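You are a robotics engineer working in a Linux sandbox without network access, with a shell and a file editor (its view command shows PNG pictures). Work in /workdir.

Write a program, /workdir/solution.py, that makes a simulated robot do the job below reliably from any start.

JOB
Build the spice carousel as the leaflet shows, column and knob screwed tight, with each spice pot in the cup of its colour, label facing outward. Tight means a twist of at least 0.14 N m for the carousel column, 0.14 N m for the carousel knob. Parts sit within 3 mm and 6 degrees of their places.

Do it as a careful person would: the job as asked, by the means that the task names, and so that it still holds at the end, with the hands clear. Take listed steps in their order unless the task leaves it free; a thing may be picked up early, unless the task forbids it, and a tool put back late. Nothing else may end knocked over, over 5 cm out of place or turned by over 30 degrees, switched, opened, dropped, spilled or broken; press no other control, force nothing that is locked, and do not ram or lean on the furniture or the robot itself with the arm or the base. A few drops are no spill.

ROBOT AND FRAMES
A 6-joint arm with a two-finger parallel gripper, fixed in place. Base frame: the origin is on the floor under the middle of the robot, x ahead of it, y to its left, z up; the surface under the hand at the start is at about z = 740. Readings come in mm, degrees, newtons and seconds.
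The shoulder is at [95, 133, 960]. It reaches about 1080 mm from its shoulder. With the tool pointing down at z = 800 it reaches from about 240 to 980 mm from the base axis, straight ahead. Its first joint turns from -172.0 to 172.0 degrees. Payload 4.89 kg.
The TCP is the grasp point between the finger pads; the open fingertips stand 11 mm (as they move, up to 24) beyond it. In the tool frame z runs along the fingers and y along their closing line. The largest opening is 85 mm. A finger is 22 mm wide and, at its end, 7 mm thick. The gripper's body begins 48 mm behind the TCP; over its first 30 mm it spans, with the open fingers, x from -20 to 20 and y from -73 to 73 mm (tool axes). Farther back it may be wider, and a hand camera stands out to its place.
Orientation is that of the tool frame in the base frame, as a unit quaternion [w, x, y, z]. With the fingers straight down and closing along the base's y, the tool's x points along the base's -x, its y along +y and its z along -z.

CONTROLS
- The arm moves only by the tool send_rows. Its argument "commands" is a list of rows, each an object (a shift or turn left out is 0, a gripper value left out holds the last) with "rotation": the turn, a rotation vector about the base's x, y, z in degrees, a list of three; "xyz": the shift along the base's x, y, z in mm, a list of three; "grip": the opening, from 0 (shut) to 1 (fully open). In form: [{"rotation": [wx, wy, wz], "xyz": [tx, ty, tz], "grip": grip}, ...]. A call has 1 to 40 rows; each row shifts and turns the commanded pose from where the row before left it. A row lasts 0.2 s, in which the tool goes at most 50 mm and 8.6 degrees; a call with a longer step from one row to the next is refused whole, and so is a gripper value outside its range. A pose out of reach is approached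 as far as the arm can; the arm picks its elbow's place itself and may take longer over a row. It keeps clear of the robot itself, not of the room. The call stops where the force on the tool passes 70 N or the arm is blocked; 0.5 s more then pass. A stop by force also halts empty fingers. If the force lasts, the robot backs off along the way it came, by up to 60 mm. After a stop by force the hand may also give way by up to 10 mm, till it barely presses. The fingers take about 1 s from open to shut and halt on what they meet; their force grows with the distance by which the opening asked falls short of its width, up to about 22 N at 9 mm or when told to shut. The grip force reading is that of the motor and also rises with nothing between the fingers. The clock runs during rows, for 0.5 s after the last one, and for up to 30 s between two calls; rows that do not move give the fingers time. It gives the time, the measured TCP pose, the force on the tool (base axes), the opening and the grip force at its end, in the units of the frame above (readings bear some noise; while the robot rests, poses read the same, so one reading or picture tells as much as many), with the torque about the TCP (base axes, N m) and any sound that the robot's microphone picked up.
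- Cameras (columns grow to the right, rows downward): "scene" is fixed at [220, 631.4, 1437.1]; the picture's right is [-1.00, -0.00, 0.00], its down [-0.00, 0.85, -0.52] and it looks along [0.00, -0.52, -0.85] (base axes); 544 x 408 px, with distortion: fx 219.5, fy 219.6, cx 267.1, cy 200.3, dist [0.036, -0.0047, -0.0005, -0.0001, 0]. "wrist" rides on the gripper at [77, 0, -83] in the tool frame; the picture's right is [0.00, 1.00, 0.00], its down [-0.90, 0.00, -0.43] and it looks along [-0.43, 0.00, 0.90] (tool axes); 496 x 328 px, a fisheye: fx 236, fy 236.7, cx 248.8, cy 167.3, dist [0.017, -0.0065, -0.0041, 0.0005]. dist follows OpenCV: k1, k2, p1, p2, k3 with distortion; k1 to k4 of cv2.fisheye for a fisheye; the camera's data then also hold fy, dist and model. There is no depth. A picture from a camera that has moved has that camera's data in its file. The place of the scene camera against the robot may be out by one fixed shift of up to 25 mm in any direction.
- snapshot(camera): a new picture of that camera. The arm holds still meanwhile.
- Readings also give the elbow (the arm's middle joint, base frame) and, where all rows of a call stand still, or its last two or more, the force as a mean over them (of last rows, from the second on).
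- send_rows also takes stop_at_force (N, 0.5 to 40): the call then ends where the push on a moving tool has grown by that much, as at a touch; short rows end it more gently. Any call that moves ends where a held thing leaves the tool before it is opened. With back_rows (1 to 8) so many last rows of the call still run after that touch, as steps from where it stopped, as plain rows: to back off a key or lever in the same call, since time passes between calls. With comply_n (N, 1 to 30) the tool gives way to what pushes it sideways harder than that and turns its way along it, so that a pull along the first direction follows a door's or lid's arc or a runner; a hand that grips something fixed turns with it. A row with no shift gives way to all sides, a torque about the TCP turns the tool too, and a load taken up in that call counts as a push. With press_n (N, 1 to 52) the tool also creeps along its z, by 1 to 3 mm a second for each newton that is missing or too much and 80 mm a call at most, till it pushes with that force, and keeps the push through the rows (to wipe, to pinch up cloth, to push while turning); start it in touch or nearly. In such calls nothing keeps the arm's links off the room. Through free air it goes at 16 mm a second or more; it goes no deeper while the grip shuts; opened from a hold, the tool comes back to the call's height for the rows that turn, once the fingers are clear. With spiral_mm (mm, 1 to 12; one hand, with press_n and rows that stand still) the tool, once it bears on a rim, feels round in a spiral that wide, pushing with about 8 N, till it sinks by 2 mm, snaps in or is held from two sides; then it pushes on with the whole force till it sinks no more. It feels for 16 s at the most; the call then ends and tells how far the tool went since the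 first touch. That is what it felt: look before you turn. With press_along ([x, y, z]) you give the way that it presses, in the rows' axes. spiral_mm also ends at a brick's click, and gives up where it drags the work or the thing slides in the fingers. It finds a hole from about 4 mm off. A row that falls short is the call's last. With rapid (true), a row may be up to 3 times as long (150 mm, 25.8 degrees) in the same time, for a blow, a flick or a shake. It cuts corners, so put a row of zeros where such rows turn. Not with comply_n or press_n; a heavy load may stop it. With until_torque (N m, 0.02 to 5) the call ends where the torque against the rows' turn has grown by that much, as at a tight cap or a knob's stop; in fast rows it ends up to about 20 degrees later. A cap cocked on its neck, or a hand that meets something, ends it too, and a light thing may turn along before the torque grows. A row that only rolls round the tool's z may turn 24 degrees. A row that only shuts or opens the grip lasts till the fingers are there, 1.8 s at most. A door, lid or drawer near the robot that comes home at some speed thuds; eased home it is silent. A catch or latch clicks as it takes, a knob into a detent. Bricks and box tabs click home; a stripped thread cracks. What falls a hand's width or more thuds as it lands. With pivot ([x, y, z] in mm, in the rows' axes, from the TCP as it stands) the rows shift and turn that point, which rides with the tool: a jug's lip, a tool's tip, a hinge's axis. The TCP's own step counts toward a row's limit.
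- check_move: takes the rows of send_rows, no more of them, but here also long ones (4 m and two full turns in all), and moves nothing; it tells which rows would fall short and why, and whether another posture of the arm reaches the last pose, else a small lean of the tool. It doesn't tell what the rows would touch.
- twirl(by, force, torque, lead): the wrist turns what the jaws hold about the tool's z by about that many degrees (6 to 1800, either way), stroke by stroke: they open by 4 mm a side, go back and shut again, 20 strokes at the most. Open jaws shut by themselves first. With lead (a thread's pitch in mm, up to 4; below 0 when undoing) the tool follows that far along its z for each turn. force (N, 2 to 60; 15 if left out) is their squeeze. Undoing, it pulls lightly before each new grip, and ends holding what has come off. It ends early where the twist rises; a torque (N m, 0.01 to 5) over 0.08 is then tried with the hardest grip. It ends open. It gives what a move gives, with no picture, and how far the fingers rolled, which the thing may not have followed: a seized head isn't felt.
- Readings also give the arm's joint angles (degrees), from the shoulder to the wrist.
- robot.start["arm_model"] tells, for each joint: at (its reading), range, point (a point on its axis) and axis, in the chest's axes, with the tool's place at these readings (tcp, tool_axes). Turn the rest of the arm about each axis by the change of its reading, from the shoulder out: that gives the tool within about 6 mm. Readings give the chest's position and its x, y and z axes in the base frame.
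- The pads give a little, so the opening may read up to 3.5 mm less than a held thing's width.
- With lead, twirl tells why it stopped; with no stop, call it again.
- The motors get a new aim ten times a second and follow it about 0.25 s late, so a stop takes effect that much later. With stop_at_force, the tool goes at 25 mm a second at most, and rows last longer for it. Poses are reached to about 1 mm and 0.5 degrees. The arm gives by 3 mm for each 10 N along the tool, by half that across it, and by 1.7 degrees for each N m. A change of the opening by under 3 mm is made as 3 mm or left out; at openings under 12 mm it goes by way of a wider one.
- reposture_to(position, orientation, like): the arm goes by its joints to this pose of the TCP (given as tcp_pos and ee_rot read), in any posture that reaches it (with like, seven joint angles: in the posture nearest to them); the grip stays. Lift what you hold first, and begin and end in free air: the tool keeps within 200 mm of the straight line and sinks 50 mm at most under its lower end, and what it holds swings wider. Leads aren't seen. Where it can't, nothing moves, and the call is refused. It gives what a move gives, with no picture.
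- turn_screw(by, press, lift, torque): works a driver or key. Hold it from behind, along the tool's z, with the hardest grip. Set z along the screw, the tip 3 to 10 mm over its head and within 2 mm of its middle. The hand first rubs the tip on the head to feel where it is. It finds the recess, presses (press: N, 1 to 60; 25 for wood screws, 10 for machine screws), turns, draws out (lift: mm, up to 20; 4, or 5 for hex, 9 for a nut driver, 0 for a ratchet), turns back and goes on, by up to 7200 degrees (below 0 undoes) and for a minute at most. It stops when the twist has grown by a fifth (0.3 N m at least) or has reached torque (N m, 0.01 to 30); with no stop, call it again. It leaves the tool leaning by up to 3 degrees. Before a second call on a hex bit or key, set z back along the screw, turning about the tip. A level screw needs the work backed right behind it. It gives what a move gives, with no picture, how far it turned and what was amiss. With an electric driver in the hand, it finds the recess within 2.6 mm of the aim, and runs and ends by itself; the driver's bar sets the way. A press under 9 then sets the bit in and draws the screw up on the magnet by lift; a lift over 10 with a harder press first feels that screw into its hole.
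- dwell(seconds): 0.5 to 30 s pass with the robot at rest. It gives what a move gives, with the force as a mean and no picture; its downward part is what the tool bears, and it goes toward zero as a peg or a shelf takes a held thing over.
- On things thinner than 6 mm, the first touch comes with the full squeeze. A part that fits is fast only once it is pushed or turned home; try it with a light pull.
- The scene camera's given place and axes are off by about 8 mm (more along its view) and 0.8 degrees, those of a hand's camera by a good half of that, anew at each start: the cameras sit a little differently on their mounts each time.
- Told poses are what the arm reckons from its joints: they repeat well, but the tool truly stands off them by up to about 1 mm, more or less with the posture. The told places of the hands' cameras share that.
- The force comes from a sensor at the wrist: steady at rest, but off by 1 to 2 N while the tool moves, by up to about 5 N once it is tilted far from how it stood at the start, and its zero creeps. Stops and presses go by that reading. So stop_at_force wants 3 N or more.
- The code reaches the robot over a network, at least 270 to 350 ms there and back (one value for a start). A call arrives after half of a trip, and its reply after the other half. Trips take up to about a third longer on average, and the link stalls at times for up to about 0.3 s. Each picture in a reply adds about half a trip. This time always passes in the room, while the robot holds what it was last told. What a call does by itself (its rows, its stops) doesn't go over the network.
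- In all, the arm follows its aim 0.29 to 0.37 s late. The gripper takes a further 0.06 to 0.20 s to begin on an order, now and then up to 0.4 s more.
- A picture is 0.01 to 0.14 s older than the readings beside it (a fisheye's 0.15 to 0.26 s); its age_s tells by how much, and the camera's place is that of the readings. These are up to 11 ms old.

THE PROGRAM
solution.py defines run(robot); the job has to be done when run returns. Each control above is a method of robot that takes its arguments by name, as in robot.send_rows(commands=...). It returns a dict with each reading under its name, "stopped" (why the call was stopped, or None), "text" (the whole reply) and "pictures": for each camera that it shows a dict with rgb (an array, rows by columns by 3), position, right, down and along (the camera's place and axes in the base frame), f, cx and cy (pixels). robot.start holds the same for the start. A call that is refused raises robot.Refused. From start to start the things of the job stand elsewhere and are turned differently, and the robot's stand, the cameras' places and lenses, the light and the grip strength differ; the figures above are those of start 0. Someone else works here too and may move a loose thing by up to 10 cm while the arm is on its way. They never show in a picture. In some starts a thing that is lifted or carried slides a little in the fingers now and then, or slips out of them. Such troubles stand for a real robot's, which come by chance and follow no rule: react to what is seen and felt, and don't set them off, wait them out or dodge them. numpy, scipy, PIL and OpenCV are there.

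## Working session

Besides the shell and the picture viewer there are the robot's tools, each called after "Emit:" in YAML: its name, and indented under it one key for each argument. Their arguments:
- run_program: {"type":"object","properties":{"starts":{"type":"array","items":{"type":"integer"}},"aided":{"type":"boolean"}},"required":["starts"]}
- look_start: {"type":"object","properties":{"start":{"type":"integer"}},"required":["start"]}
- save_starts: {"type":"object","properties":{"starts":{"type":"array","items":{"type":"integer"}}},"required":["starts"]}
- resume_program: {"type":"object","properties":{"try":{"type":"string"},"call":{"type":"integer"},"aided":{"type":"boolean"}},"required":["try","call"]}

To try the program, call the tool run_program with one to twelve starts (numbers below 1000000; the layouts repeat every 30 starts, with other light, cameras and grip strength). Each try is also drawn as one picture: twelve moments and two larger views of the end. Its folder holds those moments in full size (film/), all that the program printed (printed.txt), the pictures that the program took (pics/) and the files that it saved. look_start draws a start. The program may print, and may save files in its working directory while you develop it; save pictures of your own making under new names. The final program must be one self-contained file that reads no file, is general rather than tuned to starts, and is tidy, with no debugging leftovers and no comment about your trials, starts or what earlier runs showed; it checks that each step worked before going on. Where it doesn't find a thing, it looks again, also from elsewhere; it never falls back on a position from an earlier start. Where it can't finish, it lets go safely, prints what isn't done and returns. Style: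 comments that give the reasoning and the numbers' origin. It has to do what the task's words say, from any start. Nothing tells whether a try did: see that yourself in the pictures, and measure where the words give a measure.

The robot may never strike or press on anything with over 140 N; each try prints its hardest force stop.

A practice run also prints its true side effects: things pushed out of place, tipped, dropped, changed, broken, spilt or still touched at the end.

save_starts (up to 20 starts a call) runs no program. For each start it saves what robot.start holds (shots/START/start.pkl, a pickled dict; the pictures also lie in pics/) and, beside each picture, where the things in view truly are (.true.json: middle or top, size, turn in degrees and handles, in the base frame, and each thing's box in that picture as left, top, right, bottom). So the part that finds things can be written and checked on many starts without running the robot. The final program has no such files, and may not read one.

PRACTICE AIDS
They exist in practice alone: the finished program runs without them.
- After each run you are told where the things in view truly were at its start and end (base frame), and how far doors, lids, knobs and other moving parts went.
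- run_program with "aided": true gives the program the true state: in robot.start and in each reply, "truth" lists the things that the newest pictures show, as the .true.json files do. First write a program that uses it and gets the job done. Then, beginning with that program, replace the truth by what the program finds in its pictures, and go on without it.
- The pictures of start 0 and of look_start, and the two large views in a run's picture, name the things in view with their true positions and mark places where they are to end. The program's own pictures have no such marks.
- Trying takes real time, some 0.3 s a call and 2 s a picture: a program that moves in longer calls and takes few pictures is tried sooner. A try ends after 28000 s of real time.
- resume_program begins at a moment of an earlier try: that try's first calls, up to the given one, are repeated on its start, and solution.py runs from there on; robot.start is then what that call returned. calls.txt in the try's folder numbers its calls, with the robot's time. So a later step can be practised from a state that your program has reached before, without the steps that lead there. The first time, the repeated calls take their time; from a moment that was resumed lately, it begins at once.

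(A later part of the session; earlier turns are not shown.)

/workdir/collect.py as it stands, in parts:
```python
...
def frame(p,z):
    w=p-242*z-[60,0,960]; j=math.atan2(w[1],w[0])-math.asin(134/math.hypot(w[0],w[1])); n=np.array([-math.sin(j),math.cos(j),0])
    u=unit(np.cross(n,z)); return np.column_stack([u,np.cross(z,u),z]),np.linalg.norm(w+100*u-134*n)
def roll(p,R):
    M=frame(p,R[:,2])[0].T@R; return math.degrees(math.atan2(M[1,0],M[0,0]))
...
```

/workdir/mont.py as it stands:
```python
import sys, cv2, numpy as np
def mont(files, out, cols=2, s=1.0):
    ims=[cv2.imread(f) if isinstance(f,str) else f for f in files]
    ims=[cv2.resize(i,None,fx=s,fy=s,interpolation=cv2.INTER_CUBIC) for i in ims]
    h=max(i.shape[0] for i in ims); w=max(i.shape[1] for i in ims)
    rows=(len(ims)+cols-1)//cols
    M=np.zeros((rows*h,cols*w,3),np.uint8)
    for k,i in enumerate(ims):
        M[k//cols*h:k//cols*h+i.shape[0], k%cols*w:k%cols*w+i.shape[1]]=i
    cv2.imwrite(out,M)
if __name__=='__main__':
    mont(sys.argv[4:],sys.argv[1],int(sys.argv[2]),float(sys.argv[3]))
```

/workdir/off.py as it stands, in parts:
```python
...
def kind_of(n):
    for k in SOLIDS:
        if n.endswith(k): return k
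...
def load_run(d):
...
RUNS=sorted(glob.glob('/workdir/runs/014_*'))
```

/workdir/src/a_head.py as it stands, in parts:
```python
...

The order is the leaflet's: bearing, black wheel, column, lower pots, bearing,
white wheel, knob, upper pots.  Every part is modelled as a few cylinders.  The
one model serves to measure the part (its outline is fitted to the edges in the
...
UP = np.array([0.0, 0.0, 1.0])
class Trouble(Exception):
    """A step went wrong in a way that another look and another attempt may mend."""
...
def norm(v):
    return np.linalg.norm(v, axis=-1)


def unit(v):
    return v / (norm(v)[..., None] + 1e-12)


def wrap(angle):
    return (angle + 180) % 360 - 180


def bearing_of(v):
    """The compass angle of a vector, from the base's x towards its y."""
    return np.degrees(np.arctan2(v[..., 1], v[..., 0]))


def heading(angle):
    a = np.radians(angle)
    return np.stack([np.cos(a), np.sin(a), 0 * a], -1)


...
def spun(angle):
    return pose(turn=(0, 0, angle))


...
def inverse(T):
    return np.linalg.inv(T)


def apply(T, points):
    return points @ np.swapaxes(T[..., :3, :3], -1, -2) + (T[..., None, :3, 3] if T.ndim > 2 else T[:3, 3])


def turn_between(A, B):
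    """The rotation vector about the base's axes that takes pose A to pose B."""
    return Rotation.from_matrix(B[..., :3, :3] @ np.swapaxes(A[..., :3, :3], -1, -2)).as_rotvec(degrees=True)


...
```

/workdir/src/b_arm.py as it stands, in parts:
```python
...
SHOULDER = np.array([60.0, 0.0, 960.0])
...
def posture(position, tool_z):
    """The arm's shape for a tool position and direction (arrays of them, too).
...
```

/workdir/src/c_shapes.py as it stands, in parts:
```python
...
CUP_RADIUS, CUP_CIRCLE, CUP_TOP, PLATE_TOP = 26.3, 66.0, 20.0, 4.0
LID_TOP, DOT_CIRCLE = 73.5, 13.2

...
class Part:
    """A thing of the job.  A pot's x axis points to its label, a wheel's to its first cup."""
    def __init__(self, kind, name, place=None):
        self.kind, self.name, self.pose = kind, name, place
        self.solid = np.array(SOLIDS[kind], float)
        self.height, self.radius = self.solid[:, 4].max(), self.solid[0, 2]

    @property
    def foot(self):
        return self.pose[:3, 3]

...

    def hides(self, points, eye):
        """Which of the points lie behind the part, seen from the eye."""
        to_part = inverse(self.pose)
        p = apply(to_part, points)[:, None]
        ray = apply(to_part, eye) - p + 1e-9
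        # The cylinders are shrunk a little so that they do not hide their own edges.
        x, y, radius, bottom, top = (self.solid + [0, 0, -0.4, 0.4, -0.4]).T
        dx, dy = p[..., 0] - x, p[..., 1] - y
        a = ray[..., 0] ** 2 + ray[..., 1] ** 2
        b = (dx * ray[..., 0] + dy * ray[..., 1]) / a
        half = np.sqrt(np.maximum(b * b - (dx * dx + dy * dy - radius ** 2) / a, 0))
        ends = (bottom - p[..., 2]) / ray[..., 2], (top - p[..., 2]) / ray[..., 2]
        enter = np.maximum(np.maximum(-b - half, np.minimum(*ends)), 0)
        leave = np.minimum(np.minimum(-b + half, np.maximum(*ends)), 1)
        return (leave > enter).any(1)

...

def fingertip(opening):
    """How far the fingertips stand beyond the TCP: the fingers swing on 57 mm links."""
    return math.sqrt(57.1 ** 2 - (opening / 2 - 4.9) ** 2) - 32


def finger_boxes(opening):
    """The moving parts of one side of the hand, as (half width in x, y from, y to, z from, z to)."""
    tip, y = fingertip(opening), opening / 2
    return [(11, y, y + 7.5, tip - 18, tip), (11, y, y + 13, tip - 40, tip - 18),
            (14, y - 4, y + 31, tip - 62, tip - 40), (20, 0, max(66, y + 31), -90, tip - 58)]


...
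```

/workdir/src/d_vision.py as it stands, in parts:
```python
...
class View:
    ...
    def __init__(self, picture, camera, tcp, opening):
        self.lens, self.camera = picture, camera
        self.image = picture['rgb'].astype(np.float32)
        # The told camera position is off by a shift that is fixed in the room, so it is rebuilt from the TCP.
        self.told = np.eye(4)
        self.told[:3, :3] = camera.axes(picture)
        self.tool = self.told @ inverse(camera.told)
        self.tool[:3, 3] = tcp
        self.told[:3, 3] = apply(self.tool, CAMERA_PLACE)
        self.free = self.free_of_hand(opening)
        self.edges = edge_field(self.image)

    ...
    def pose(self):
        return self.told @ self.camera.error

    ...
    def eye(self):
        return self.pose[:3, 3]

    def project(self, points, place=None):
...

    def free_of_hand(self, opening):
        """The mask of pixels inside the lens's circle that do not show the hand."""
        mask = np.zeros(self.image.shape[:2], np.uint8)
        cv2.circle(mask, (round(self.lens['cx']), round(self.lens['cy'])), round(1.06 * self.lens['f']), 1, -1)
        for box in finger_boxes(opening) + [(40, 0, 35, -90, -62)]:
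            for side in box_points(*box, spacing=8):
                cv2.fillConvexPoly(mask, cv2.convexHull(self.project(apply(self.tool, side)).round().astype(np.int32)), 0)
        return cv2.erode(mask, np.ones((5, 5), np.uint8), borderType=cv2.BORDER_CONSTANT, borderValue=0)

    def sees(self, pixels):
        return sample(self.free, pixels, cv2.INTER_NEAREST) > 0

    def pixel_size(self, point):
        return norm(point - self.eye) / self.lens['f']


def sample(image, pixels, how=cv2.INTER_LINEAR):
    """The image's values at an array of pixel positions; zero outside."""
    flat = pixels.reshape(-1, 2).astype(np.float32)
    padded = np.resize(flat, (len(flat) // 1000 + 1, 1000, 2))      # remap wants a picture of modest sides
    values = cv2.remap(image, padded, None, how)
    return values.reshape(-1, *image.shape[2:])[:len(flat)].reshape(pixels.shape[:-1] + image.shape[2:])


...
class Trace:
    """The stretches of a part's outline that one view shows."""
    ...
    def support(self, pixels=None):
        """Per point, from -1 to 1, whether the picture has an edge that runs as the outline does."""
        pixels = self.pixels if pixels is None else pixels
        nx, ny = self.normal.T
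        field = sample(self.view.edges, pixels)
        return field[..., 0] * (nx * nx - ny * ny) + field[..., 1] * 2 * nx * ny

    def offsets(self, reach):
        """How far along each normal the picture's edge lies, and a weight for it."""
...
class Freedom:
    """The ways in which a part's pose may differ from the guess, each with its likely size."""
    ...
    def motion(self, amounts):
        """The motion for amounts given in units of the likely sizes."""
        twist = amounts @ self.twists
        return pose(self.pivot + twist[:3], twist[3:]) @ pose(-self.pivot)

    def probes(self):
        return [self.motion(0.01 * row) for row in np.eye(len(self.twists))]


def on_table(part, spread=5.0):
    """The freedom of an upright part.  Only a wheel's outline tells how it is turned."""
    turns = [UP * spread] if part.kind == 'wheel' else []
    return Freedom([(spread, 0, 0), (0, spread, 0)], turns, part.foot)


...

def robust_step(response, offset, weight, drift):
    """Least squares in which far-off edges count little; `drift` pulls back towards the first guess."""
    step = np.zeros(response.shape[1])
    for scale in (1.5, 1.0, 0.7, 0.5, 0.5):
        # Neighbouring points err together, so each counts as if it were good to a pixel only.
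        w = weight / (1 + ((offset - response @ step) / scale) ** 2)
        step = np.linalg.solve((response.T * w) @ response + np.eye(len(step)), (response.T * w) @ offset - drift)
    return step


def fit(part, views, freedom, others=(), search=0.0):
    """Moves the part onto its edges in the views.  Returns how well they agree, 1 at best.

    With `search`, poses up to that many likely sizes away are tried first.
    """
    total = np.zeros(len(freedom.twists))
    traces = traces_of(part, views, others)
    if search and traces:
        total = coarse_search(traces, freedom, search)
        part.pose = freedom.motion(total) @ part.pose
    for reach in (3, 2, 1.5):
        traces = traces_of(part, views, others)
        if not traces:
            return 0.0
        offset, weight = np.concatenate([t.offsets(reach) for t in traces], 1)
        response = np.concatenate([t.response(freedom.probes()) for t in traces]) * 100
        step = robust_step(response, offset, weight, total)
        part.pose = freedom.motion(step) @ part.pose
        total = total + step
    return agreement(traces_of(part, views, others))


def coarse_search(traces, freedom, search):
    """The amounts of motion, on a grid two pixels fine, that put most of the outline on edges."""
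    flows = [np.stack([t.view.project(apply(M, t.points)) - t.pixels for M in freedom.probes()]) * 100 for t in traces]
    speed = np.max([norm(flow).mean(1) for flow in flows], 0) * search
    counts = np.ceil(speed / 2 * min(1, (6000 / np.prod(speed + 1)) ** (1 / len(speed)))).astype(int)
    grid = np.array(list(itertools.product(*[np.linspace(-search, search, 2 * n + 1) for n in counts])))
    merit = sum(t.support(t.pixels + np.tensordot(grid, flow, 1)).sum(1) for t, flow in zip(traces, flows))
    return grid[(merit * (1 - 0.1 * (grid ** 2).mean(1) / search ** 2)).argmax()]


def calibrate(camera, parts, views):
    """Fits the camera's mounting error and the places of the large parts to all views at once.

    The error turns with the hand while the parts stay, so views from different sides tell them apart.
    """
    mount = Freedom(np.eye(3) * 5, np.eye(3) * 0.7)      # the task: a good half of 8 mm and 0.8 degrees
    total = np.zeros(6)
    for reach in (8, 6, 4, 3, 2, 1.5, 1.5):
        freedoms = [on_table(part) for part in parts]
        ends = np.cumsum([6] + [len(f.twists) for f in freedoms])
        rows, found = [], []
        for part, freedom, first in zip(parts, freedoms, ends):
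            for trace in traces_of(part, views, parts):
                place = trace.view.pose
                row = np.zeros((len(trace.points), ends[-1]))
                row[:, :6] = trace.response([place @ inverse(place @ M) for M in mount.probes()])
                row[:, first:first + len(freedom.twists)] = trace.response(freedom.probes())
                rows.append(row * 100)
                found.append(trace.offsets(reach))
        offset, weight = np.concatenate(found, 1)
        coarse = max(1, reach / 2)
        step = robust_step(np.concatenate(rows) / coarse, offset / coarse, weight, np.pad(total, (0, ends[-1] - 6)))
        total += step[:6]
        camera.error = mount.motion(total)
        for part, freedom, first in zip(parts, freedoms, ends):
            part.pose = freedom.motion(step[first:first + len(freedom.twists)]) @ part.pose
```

```bash
cd /workdir && python3 - <<'EOF'
import re
s=open('src/c_shapes.py').read()
s=s.replace('''        self.height, self.radius = self.solid[:, 4].max(), self.solid[0, 2]
''','''        self.height, self.radius = self.solid[:, 4].max(), self.solid[0, 2]
        self.extent = math.hypot(self.radius, self.height / 2)
''')
s=s.replace('''    def hides(self, points, eye):''','''    def rim_points(self):
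        """Points all over the part's walls, in its own frame."""
        return np.concatenate([[x, y, z] + radius * heading(np.linspace(0, 360, 8 + int(radius / 2), endpoint=False))
                               for x, y, radius, bottom, top in self.solid
                               for z in np.linspace(bottom, top, 2 + int((top - bottom) / 20))])

    def hides(self, points, eye):''')
a=s.index('def fingertip')
s=s[:a]+'''class Leaflet:
    """An A3 sheet that leans back by 27 degrees on a stand.  Its x axis points back from its lower edge."""
    HALF_WIDTH, LENGTH, DEPTH = 210, 297, 200
    SLOPE = np.array([math.sin(math.radians(27)), 0, math.cos(math.radians(27))])
    kind, name, extent = 'leaflet', 'leaflet', 290

    def __init__(self, place):
        self.pose = place

    @property
    def middle(self):
        return apply(self.pose, self.SLOPE * self.LENGTH / 2)

    def distance(self, points):
        x, y, z = apply(inverse(self.pose), points).T
        section = np.max([z * self.SLOPE[0] - x * self.SLOPE[2], x - self.DEPTH, z - self.LENGTH * self.SLOPE[2]], 0)
        return np.hypot(np.maximum(section, 0), np.maximum(abs(y) - self.HALF_WIDTH, 0))

    def hides(self, points, eye):
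        return np.zeros(len(points), bool)      # the hand looks from in front of it

    def outline(self, eye, spacing):
        across = np.arange(-self.HALF_WIDTH, self.HALF_WIDTH, 2 * spacing)[:, None] * [0, 1, 0]
        upward = np.arange(0, self.LENGTH, 2 * spacing)[:, None] * self.SLOPE
        side = np.array([0, self.HALF_WIDTH, 0])
        return (np.concatenate([across, upward - side, upward + side]),
                np.array([unit(side)] * len(across) + [self.SLOPE] * 2 * len(upward)))


def fingertip(opening):
    """How far the fingertips stand beyond the TCP: 11 mm when open, more as their 57 mm links swing in."""
    return math.sqrt(57.1 ** 2 - (opening / 2 - 4.9) ** 2) - 32


def hand_boxes(opening):
    """Pad, finger, knuckle, links and palm of one side, as (half width in x, y from, y to, z from, z to)."""
    tip, y = fingertip(opening), opening / 2
    return [(11, y, y + 7.5, tip - 18, tip), (11, y, y + 13, tip - 42, tip - 18), (14, y, y + 31, tip - 62, tip - 42),
            (19, max(y - 6, 12), max(y + 31, 66), -90, tip - 60), (20, 0, 40, -90, -48)]


def box_points(half, y0, y1, z0, z1, spacing):
    """Points on the surface of a box, and on its mirror image on the other side of the hand."""
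    axes = [np.linspace(a, b, math.ceil((b - a) / spacing) + 1) for a, b in ((-half, half), (y0, y1), (z0, z1))]
    grid = np.stack(np.meshgrid(*axes), -1).reshape(-1, 3)
    grid = grid[((grid == grid.min(0)) | (grid == grid.max(0))).any(1)]
    return grid, grid * [1, -1, 1]


def balls(points, radius=0.0):
    return np.column_stack([points, np.full(len(points), radius)])


def hand_body(opening):
    """The hand as balls (x, y, z, radius) in the tool frame: fingers, housing, camera and its bracket."""
    fingers = np.concatenate([side for box in hand_boxes(opening) for side in box_points(*box, spacing=14)])
    return np.concatenate([balls(fingers), balls([(0, 0, z) for z in (-105, -135, -165, -200)], 46),
                           balls([(82, -12, -95), (82, 12, -95), (50, 0, -112)], 28)])


'''
open('src/c_shapes.py','w').write(s)

s=open('src/d_vision.py').read()
s=s.replace("for box in finger_boxes(opening) + [(40, 0, 35, -90, -62)]:","for box in hand_boxes(self.opening):")
s=s.replace("        self.free = self.free_of_hand(opening)\n","        self.opening = opening\n        self.free = self.free_of_hand()\n").replace("def free_of_hand(self, opening):","def free_of_hand(self):")
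a=s.index('def on_table'); b=s.index('def robust_step')
s=s[:a]+'''def level(part, spread=5.0):
    """The freedom of a part that stands on something level.  A round part's outline does not tell its spin."""
    turns = [UP * spread] if part.kind in ('wheel', 'leaflet') else []
    return Freedom([(spread, 0, 0), (0, spread, 0)], turns, part.pose[:3, 3])


def traces_of(parts, views, others=()):
    """The outlines of which enough shows to measure by.  Of a large part a short arc will do."""
    traces = [Trace(part, view, others) for part in parts for view in views]
    return [t for t in traces if t.share > 0.3 or len(t.points) > 50]


def agreement(traces):
    return float(np.concatenate([t.support() for t in traces]).mean()) if traces else 0.0


'''+s[b:]
a=s.index('def fit('); b=s.index('def coarse_search')
s=s[:a]+'''def fit(parts, views, freedom, others=(), search=0.0):
    """Moves the parts, as one body, onto their edges in the views.  Returns the agreement, 1 at best.

    With `search`, poses up to that many likely sizes away are tried first.
    """
    total = np.zeros(len(freedom.twists))
    for reach in ([None] if search else []) + [3, 2, 1.5]:
        traces = traces_of(parts, views, others)
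        if not traces:
            return 0.0
        if reach:
            offset, weight = np.concatenate([t.offsets(reach) for t in traces], 1)
            response = np.concatenate([t.response(freedom.probes()) for t in traces]) * 100
            step = robust_step(response, offset, weight, total)
        else:
            step = coarse_search(traces, freedom, search)
        for part in parts:
            part.pose = freedom.motion(step) @ part.pose
        total += step
    return agreement(traces_of(parts, views, others))


'''+s[b:]
s=s.replace("[on_table(part) for part in parts]","[level(part) for part in parts]").replace("traces_of(part, views, parts)","traces_of([part], views, parts)")
s=s.rstrip()+'''
    for view in views:
        view.free = view.free_of_hand()


'''
open('src/d_vision.py','w').write(s)
EOF
cat > src/e_finding.py <<'EOF'
# ---------------------------------------------------------------- finding things

# Hues of lids and cups once the picture is balanced on the white wheel.
HUES = {'red': 2, 'orange': 23, 'yellow': 50, 'green': 127, 'teal': 180, 'blue': 222, 'purple': 272, 'pink': 335}
# The circles (radius, height) by which an upright part is first spotted.  The column's
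# chrome mirrors the table, so no single one of its circles shows well.
RINGS = {'base': [(79.5, 8)], 'wheel': [(96.5, 4)], 'pot': [(21.3, LID_TOP)], 'knob': [(13, 36)],
         'column': [(13, 0), (13, 70), (4, 123)], 'bearing': [(17.7, 9)]}
# A part in its true pose agrees with the pictures by about 0.5 (chrome) to 0.9, a chance match by up to 0.3.
LEAST_AGREEMENT = {'base': 0.5, 'wheel': 0.5, 'pot': 0.42, 'knob': 0.38, 'column': 0.3, 'bearing': 0.35}
CIRCLE = heading(np.arange(0, 360, 20))


def level_grid(centre, half, cell):
    count = math.ceil(half / cell)
    x, y = np.meshgrid(*[cell * np.arange(-count, count + 1.0)] * 2)
    return np.stack([x, y, 0 * x], -1) + centre


def ring_map(views, grid, radius, height, slack=0):
    """For each cell of a level grid, how well the views show a circle at that height above it."""
    cell = grid[0, 1, 0] - grid[0, 0, 0]
    around = level_grid(np.zeros(3), radius + cell, cell)
    ring = np.maximum(0, 1 - abs(norm(around) - radius) / cell)
    ring, twice = ring / ring.sum(), heading(2 * bearing_of(around))
    total, weights = 0, 0.5       # half a view of doubt keeps a single glimpse from winning
    for view in views:
        pixels = view.project(grid + UP * height).astype(np.float32)
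        seen = view.sees(pixels) & (norm(grid - view.eye) < 2 * (view.eye[2] - grid[0, 0, 2]))
        field = sample(view.edges, pixels)
        half_angle = np.arctan2(field[..., 1], field[..., 0]) / 2
        normal = np.dstack([np.cos(half_angle), np.sin(half_angle)])
        down, across = ((slope * normal).sum(2) for slope in np.gradient(pixels, axis=(0, 1)))
        strength = seen * norm(field) / (across ** 2 + down ** 2 + 1e-9)
        response = (cv2.filter2D(strength * (across ** 2 - down ** 2), -1, ring * twice[..., 0])
                    + cv2.filter2D(strength * 2 * across * down, -1, ring * twice[..., 1]))
        size = 2 * round(slack / cell) + 1
        total = total + cv2.dilate(response, np.ones((size, size), np.uint8))
        weights = weights + cv2.filter2D(seen.astype(np.float32), -1, ring)
    return total / weights


def peaks(merit, grid, count, apart):
    merit, found = merit.copy(), []
    for _ in range(count):
        found.append(grid.reshape(-1, 3)[merit.argmax()])
        merit[norm(grid - found[-1]) < apart] = -1
    return found


def colour_at(points, views, others=()):
    """The median colour of a patch over the views that show it, or None."""
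    colours = []
    for view in views:
        pixels = view.project(points)
        seen = view.sees(pixels)
        for other in others:
            seen &= ~other.hides(points, view.eye)
        if seen.mean() > 0.25:
            colours.append(np.median(sample(view.image, pixels[seen]), 0))
    return np.median(colours, 0) if colours else None


def plate_colour(wheel, views):
    between_cups = np.concatenate([r * heading(np.arange(45, 360, 90)) for r in (50, 65, 80)])
    return colour_at(apply(wheel.pose, between_cups + UP * PLATE_TOP), views, [wheel])


def tint(colour):
    """A colour with its brightness taken out, so that shadows do not count."""
    level_of = np.log(np.maximum(colour, 0) + 6)
    return level_of - level_of.mean(-1, keepdims=True)


def read_label(pot, views):
    """Spins the pot's frame till its x axis meets the white dot, which marks the label's side.

    Returns how much lighter the dot is than the lid beside it, as a share of the dot's brightness.
    """
    angles = np.arange(0, 360, 2)
    dots = (DOT_CIRCLE * heading(angles) + UP * DOT_HEIGHT)[:, None] + np.concatenate([1.5 * CIRCLE[::3], 3.5 * CIRCLE])
    contrast, weights = 0, 1e-9
    for view in views:
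        pixels = view.project(apply(pot.pose, dots))
        # The weakest colour channel parts white from every lid colour.
        light = sample(view.image, pixels).min(-1).mean(-1)
        beside = np.maximum(np.roll(light, 24), np.roll(light, -24))
        weight = view.sees(pixels).all(-1) / view.pixel_size(pot.middle) ** 2
        contrast, weights = contrast + weight * (light - beside) / (light + 5), weights + weight
    contrast = contrast / weights
    near = wrap(angles - angles[contrast.argmax()])
    bump = np.maximum(contrast - contrast.max() / 2, 0) * (abs(near) < 30) + 1e-9
    pot.pose = pot.pose @ spun(angles[contrast.argmax()] + near @ bump / bump.sum())
    return contrast.max()


EOF
sed -i 's/^LID_TOP, DOT_CIRCLE = 73.5, 13.2/LID_TOP, DOT_HEIGHT, DOT_CIRCLE = 73.5, 74.0, 13.2/' src/c_shapes.py
cat > src/f_scene.py <<'EOF'
# ---------------------------------------------------------------- the scene

class Scene:
    """What is known of the table and the things on it."""

    def __init__(self):
        self.table = 740.0          # the task's rough figure, till the fingertips have felt it
        self.parts = {}
        self.built = []             # the base and what has been mounted on it
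        self.leaflet = None
        self.wall = None            # a pose on the wall's foot whose x axis points into the room
        self.white = self.wood = None

    @property
    def base(self):
        return self.parts['base']

    def things(self, without=()):
        return [thing for thing in [*self.parts.values(), self.leaflet] if thing and thing not in without]

    # ---- keeping clear

    def clearance(self, poses, body, without=()):
        """For each pose of the hand, the least gap between its body or the wrist and anything else."""
        points = np.concatenate([apply(poses, body[:, :3]), posture(poses[:, :3, 3], poses[:, :3, 2])[1]], 1)
        radii = np.concatenate([body[:, 3], [62] * 3])
        # The table's height is known so well that the fingertips may come 3 mm closer to it than to other things.
        gap = points[..., 2] - self.table + 3
        if self.wall is not None:
            gap = np.minimum(gap, (points - self.wall[:3, 3]) @ self.wall[:3, 0])
        for thing in self.things(without):
            near = norm(points - thing.middle) < thing.extent + radii + 25
            gap[near] = np.minimum(gap[near], thing.distance(points[near]))
        return np.minimum(gap - radii, 25).min(1)

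    # ---- colours

    def hsv(self, colours):
        balanced = np.float32(colours / self.white)
        return cv2.cvtColor(balanced.reshape(1, -1, 3), cv2.COLOR_RGB2HSV).reshape(balanced.shape)

    def hue_errors(self, colour):
        """How far a colour lies from each of HUES, in degrees.  Grey is far from all."""
        hue, saturation, _ = self.hsv(colour)
        return abs(wrap(hue - np.array(list(HUES.values())))) + 100 * (saturation < 0.15)

    def top_colour(self, part, views):
        """The colour of the topmost flat of a small part, upright or upside down."""
        radius, height = {'pot': (12, LID_TOP), 'knob': (7, 36), 'column': (10, 70), 'bearing': (12, 9)}[part.kind]
        return colour_at(apply(part.pose, radius * CIRCLE + UP * height * (part.pose[2, 2] > 0)), views, [part])

    def looks_right(self, part, views):
        """Whether the colour at the part's supposed place is the part's own."""
        if part.kind == 'base':
            return True
        colour = plate_colour(part, views) if part.kind == 'wheel' else self.top_colour(part, views)
        if colour is None:
            return False
        _, saturation, value = self.hsv(colour)
        if part.kind == 'pot':
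            return saturation > 0.15 and part.name == f'{list(HUES)[self.hue_errors(colour).argmin()]} pot'
        if part.kind == 'wheel':
            return (value > 0.6) == (part.name == 'white wheel')
        return saturation < 0.27        # the others are grey; the table has 0.33

    def cup_errors(self, wheel, views):
        others = [wheel] + [part for part in self.built if part.kind == 'pot']
        rims = [colour_at(apply(wheel.pose, CUP_CIRCLE * heading(a) + 24.5 * CIRCLE + UP * CUP_TOP), views, others)
                for a in (0, 90, 180, 270)]
        return np.array([np.zeros(len(HUES)) if rim is None else self.hue_errors(rim) for rim in rims])

    def name_cups(self, wheel, views):
        """Reads the cups' colours.  The leaflet shows orange above red, so these count as each wheel's first."""
        colours = [list(HUES)[k] for k in linear_sum_assignment(self.cup_errors(wheel, views))[1]]
        first = int(np.argmin([abs(wrap(HUES[colour] - 10)) for colour in colours]))
        wheel.cups = colours[first:] + colours[:first]
        wheel.pose = wheel.pose @ spun(90 * first)

    def turn_to_cups(self, wheel, views):
        """Finds how a wheel is turned: first the cups' pattern, then, if they have names, which is which."""
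        start = wheel.pose

        def merit(angle):
            wheel.pose = start @ spun(angle)
            return agreement(traces_of([wheel], views))
        merit(max(range(-45, 45, 3), key=merit))
        fit([wheel], views, level(wheel), search=1.5)
        if wheel.cups:
            errors = self.cup_errors(wheel, views)[:, [list(HUES).index(colour) for colour in wheel.cups]]
            wheel.pose = wheel.pose @ spun(90 * np.argmin([np.trace(np.roll(errors, -k, 0)) for k in range(4)]))

    # ---- finding

    def candidates(self, kind, views, centre, half, count, without=()):
        """Upright parts of a kind that the views may show on free table, the likeliest first."""
        large = kind in ('base', 'wheel')
        grid = level_grid(np.array([*centre[:2], self.table]), half, 4 if large else 2)
        merit = sum(ring_map(views, grid, *ring, slack=4 * large) for ring in RINGS[kind])
        others = self.things(without)
        for thing in others:
            near = norm(grid - thing.middle) < thing.extent + 20
            merit[near] -= 9 * (thing.distance(grid[near] + UP * 3) < 8)
        found = []
        for place in peaks(merit, grid, count, 60 if large else 20):
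            part = Part(kind, kind, pose(place))
            if kind == 'wheel':
                self.turn_to_cups(part, views)
            part.agreement = fit([part], views, level(part), others, search=1.5 if large else 0.7)
            if all(norm(part.foot - other.foot) > 10 for other in found):
                found.append(part)
        return sorted(found, key=lambda part: -part.agreement)

    def find_large_parts(self, views, centre):
        """Finds the base and both wheels, and with them the colours of white and of the table."""
        self.parts = {}
        # Before the camera is calibrated the views agree only to some 5 mm, so less is asked of them.
        base = self.candidates('base', views, centre, 600, 2)[0]
        self.parts = {'base': base}
        wheels = self.candidates('wheel', views, centre, 600, 3)[:2]
        plates = [plate_colour(wheel, views) for wheel in wheels]
        if len(wheels) < 2 or any(p is None for p in plates) or min(p.agreement for p in [base, *wheels]) < 0.3:
            raise Trouble('the base and the wheels were not all found')
        order = np.argsort([plate.sum() for plate in plates])
        self.white = plates[order[1]]
        self.wood = tint(colour_at(base.foot + 100 * CIRCLE, views))
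        for name, k in zip(('black wheel', 'white wheel'), order):
            wheels[k].name = name
            self.parts[name] = wheels[k]
            self.name_cups(wheels[k], views)
        self.built = [base]

    def strangeness(self, view, points):
        """0 where the view shows the table's colour, about 1 for grey or white, NaN where it shows nothing."""
        pixels = view.project(points)
        away = norm(tint(sample(cv2.GaussianBlur(view.image, (0, 0), 1), pixels)) - self.wood)
        return np.where(view.sees(pixels), away / norm(self.wood - tint(self.white)), np.nan)

    def find_surroundings(self, views):
        """Finds the wall at the table's right end and the leaflet behind the base, from where bare table shows."""
        cell = 4
        grid = level_grid(self.base.foot, 800, cell)
        least = np.fmin.reduce([self.strangeness(view, grid) for view in views])
        sign = np.float32(least < 0.3) - np.float32(least > 0.5)        # 1 for table, -1 for something else
        for part in self.parts.values():
            sign[norm(grid - part.foot) < part.radius + 8] = 0
        ahead = bearing_of(self.base.foot - SHOULDER)

        def best_match(angles, allowed, pattern):
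            """The place and angle at which a pattern (a function of x, y in its own frame) fits best."""
            around, best = level_grid(np.zeros(3), 270, cell), (-np.inf, None)
            for angle in angles:
                kernel = np.float32(pattern(around @ heading(angle), around @ heading(angle + 90)))
                merit = np.where(allowed, cv2.filter2D(sign, -1, kernel / abs(kernel).sum(), borderType=0), -1)
                if merit.max() > best[0]:
                    best = merit.max(), pose(grid.reshape(-1, 3)[merit.argmax()], UP * angle)
            return best

        forward, left = (grid - self.base.foot) @ heading(ahead), (grid - self.base.foot) @ heading(ahead + 90)
        wall_merit, self.wall = best_match(ahead + 90 + np.arange(-40, 40), left < -350,
                                           lambda x, y: np.sign(x) * (abs(x) < 16) * (abs(y) < 220))
        half = Leaflet.HALF_WIDTH
        leaflet_merit, place = best_match(
            ahead + np.arange(-45, 46, 2), (forward > 60) & (abs(left) < 400),
            lambda x, y: np.where((x > 0) & (abs(y) < half), -1, 1) * (x > -16) * (x < 28) * (abs(y) < half + 24))
        if min(wall_merit, leaflet_merit) < 0.35:
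            raise Trouble('the wall or the leaflet was not found')
        self.leaflet = Leaflet(place)
        fit([self.leaflet], views, Freedom([6 * place[:3, 0], 15 * place[:3, 1]], [2 * UP], place[:3, 3]), search=2)

    def find_small_parts(self, views):
        """Adds the small parts that are still missing, as far as the views show them."""
        wanted = {'pot': [f'{colour} pot' for colour in HUES], 'knob': ['knob'], 'column': ['column'],
                  'bearing': ['first bearing', 'second bearing']}
        # The plainest kinds come first, so that their edges cannot pass for the chrome parts.
        for kind, names in wanted.items():
            missing = [name for name in names if name not in self.parts]
            for part in self.candidates(kind, views, self.base.foot, 660, len(missing) + 4) if missing else []:
                for part.name in missing:
                    if part.name not in self.parts and self.confirmed(part, views, part.agreement):
                        self.parts[part.name] = part
                        break
        return [name for names in wanted.values() for name in names if name not in self.parts]

    def confirmed(self, part, views, agreed):
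        """Whether outline and colour bear out an upright part.  Reads a pot's label on the way."""
        return (agreed > LEAST_AGREEMENT[part.kind] and self.looks_right(part, views)
                and (part.kind != 'pot' or read_label(part, views) > 0.08))


EOF
python3 - <<'EOF'
s=open('/workdir/src/c_shapes.py').read()
s=s.replace('''        self.extent = math.hypot(self.radius, self.height / 2)
''','''        self.extent = math.hypot(self.radius, self.height / 2)
        self.cups = []          # a wheel's cup colours, counter-clockwise
        self.agreement = 0.0    # with the pictures in which it was found
''')
open('/workdir/src/c_shapes.py','w').write(s)
s=open('/workdir/off.py').read()
s+='''
NAMES={'chilli':'red','curry':'yellow','pepper':'green','salt':'blue','five':'orange','garlic':'purple','cumin':'teal','ginger':'pink'}
def match(part,truth):
    c=[t for t in truth if kind_of(t['name'])==part.kind and (part.kind not in('pot','wheel') or NAMES.get(t['name'].split()[0],t['name'].split()[0])==part.name.split()[0])]
    return min(c,key=lambda t:norm(part.middle-t['centre'])) if c else None
def err(part,truth):
    t=match(part,truth); e=norm(part.middle[:2]-t['centre'][:2])
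    return '%.1f'%e+('/%.0f'%wrap(bearing_of(part.pose[:3,0])-t['yaw']+90) if part.kind in('pot','wheel') else '')
'''
open('/workdir/off.py','w').write(s)
EOF
cat > t.py <<'EOF'
from off import *
for d in RUNS:
    cam,V,T=load_run(d); t0=time.time()
    S=Scene(); S.find_large_parts(V[:3],np.array([420,380,740.])); S.find_surroundings(V[:3]); t1=time.time()
    print(d[-7:],[(err(p,T.values()),round(p.agreement,2),p.cups) for p in S.parts.values()])
    L=T['leaflet']; 
    print('  wall',bearing_of(S.wall[:3,0]).round(),((S.base.foot-S.wall[:3,3])@S.wall[:3,0]).round(),'leaflet',apply(inverse(S.leaflet.pose),np.array(L['centre'])).round(),round(bearing_of(S.leaflet.pose[:3,0])-90-L['yaw'],1),round(agreement(traces_of([S.leaflet],V[:3])),2))
    big=list(S.parts.values())
    calibrate(cam,big,V[11:15]); e1=cam.error.copy(); cam.error=np.eye(4); calibrate(cam,big,V[:3]+V[11:15]); e2=cam.error.copy(); cam.error=np.eye(4); calibrate(cam,big,V[:15])
    for e in (e1,e2): print('  cal diff at 200mm',(apply(inverse(cam.error),apply(e,np.array([0,0,200.])))-[0,0,200]).round(2),turn_between(cam.error,e).round(2))
    t2=time.time(); print('  missing',S.find_small_parts(V[3:11]),round(t1-t0),round(time.time()-t2))
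    print('  ',*['%s %s %.2f'%(n.split()[0],err(p,T.values()),p.agreement) for n,p in list(S.parts.items())[3:]],sep='; ')
    out=[]
    for v in V[15:]:
        for p in S.parts.values():
            if norm(p.foot[:2]-v.tool[:2,3])<15:
                a=fit([p],[v],level(p),S.things(),search=1); c=read_label(p,[v]) if p.kind=='pot' else 0
                out.append('%s %s %.2f %.2f'%(p.name,err(p,T.values()),a,c))
    print('  close',*out,sep='; ')
EOF
python3 t.py
```

```text
start34 [('6.5', 0.84, []), ('5.0/-0', 0.83, ['red', 'yellow', 'green', 'blue']), ('5.7/-0', 0.81, ['orange', 'purple', 'teal', 'pink'])]
  wall 133.0 609.0 leaflet [ 90.   5. 133.] -0.4 0.66
  cal diff at 200mm [0.03 0.03 0.33] [ 0.03  0.09 -0.16]
  cal diff at 200mm [0.07 0.01 0.06] [ 0.01 -0.   -0.04]
  missing [] 2 8
  ; yellow 1.0/2 0.79; red 0.7/-0 0.76; teal 0.8/-1 0.74; pink 0.3/-2 0.73; blue 0.6/2 0.72; green 0.2/1 0.71; orange 1.2/-1 0.69; purple 0.5/0 0.61; knob 1.4 0.65; column 0.5 0.37; first 1.2 0.70; second 1.4 0.54
  close; column 0.3 0.40 0.00; knob 0.9 0.76 0.00; second bearing 1.3 0.76 0.00; first bearing 0.9 0.70 0.00; red pot 1.0/1 0.73 0.43; blue pot 0.9/-0 0.75 0.72; black wheel 0.2/0 0.84 0.00
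start35 [('2.8', 0.89, []), ('2.3/-0', 0.9, ['red', 'yellow', 'green', 'blue']), ('2.4/-0', 0.86, ['orange', 'purple', 'teal', 'pink'])]
  wall 134.0 600.0 leaflet [ 94.   1. 133.] -0.3 0.65
  cal diff at 200mm [-0.01  0.03  0.13] [ 0.05  0.04 -0.06]
  cal diff at 200mm [ 0.05 -0.01  0.11] [ 0.   -0.03 -0.02]
  missing [] 2 7
  ; yellow 0.5/2 0.87; orange 1.1/-2 0.85; pink 0.7/2 0.85; red 0.6/0 0.82; teal 0.4/1 0.78; blue 0.5/2 0.77; purple 0.3/-3 0.75; green 0.6/-0 0.72; knob 0.6 0.63; column 0.3 0.49; first 0.7 0.72; second 0.6 0.69
  close; column 0.4 0.63 0.00; knob 0.6 0.80 0.00; second bearing 0.6 0.82 0.00; first bearing 0.4 0.78 0.00; red pot 1.3/-1 0.87 0.71; blue pot 0.5/2 0.84 0.74; black wheel 0.7/0 0.90 0.00
start36 [('1.6', 0.75, []), ('1.6/-1', 0.82, ['red', 'yellow', 'green', 'blue']), ('1.6/-1', 0.7, ['orange', 'purple', 'yellow', 'pink'])]
  wall 134.0 597.0 leaflet [ 93.   3. 133.] -0.4 0.78
  cal diff at 200mm [-0.01 -0.04  0.28] [ 0.    0.1  -0.16]
  cal diff at 200mm [-0.01 -0.03  0.23] [ 0.02  0.02 -0.02]
  missing [] 2 7
  ; blue 1.4/0 0.84; yellow 1.1/-1 0.84; teal 1.0/-1 0.79; green 1.1/0 0.77; red 1.3/-0 0.76; orange 0.4/-1 0.75; pink 0.5/-1 0.71; purple 1.4/-1 0.64; knob 1.6 0.65; column 1.3 0.50; first 0.8 0.79; second 0.6 0.62
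  close; column 1.3 0.60 0.00; knob 1.9 0.81 0.00; second bearing 0.6 0.80 0.00; first bearing 0.7 0.67 0.00; red pot 1.6/0 0.87 0.74; blue pot 1.4/-2 0.77 0.69; black wheel 0.8/0 0.90 0.00
start37 [('6.4', 0.67, []), ('6.6/0', 0.79, ['red', 'yellow', 'green', 'blue']), ('5.8/-0', 0.74, ['orange', 'purple', 'teal', 'pink'])]
  wall 134.0 598.0 leaflet [ 96.  -2. 133.] 0.1 0.64
  cal diff at 200mm [0.04 0.02 0.33] [ 0.04  0.08 -0.16]
  cal diff at 200mm [ 0.   -0.01  0.2 ] [ 0.02  0.01 -0.02]
  missing [] 2 7
  ; green 0.5/-0 0.83; teal 0.7/1 0.83; pink 0.2/0 0.81; blue 0.8/1 0.77; red 0.7/-0 0.75; yellow 0.7/1 0.73; orange 1.0/0 0.69; purple 0.7/0 0.69; knob 0.5 0.70; column 0.7 0.49; first 0.3 0.78; second 0.7 0.70
  close; column 0.5 0.56 0.00; knob 0.5 0.78 0.00; second bearing 0.7 0.80 0.00; first bearing 0.4 0.70 0.00; red pot 0.4/-0 0.85 0.78; blue pot 0.7/1 0.85 0.74; black wheel 0.4/-0 0.88 0.00
start38 [('3.3', 0.83, []), ('5.0/-0', 0.84, ['red', 'yellow', 'green', 'blue']), ('3.2/0', 0.83, ['orange', 'purple', 'green', 'pink'])]
  wall 135.0 597.0 leaflet [ 96.   0. 133.] 0.6 0.86
  cal diff at 200mm [ 0.03 -0.04 -0.02] [-0.06 -0.05 -0.04]
  cal diff at 200mm [-0.04 -0.01  0.02] [-0.03  0.02 -0.02]
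  missing [] 2 6
  ; yellow 0.2/1 0.88; orange 1.0/1 0.85; blue 0.3/1 0.79; teal 0.9/-1 0.78; green 0.5/1 0.78; pink 0.6/2 0.73; purple 0.4/-2 0.69; red 0.6/1 0.64; knob 0.8 0.71; column 0.6 0.51; first 0.5 0.67; second 0.4 0.65
  close; column 0.5 0.56 0.00; knob 0.7 0.84 0.00; second bearing 0.6 0.75 0.00; first bearing 0.3 0.83 0.00; red pot 0.9/1 0.85 0.75; blue pot 0.5/1 0.87 0.71; black wheel 0.2/-0 0.90 0.00
start39 [('4.1', 0.84, []), ('3.5/-0', 0.83, ['red', 'yellow', 'green', 'blue']), ('3.3/-0', 0.8, ['orange', 'purple', 'teal', 'pink'])]
  wall 135.0 608.0 leaflet [ 96.  -5. 133.] 0.6 0.73
  cal diff at 200mm [-0.04  0.07  0.35] [ 0.04  0.09 -0.12]
  cal diff at 200mm [-0.04  0.06  0.01] [ 0.03  0.02 -0.  ]
  missing [] 2 7
  ; pink 0.1/4 0.79; teal 0.5/2 0.76; red 0.4/-0 0.75; yellow 0.2/0 0.75; orange 0.9/-2 0.72; blue 0.3/-0 0.72; green 0.8/-1 0.69; purple 0.7/0 0.62; knob 0.5 0.66; column 0.8 0.40; first 0.9 0.71; second 0.6 0.59
  close; column 0.6 0.50 0.00; knob 0.1 0.76 0.00; second bearing 0.6 0.78 0.00; first bearing 0.8 0.63 0.00; red pot 0.3/-2 0.74 0.70; blue pot 0.3/-2 0.77 0.67; black wheel 0.5/-0 0.85 0.00
```

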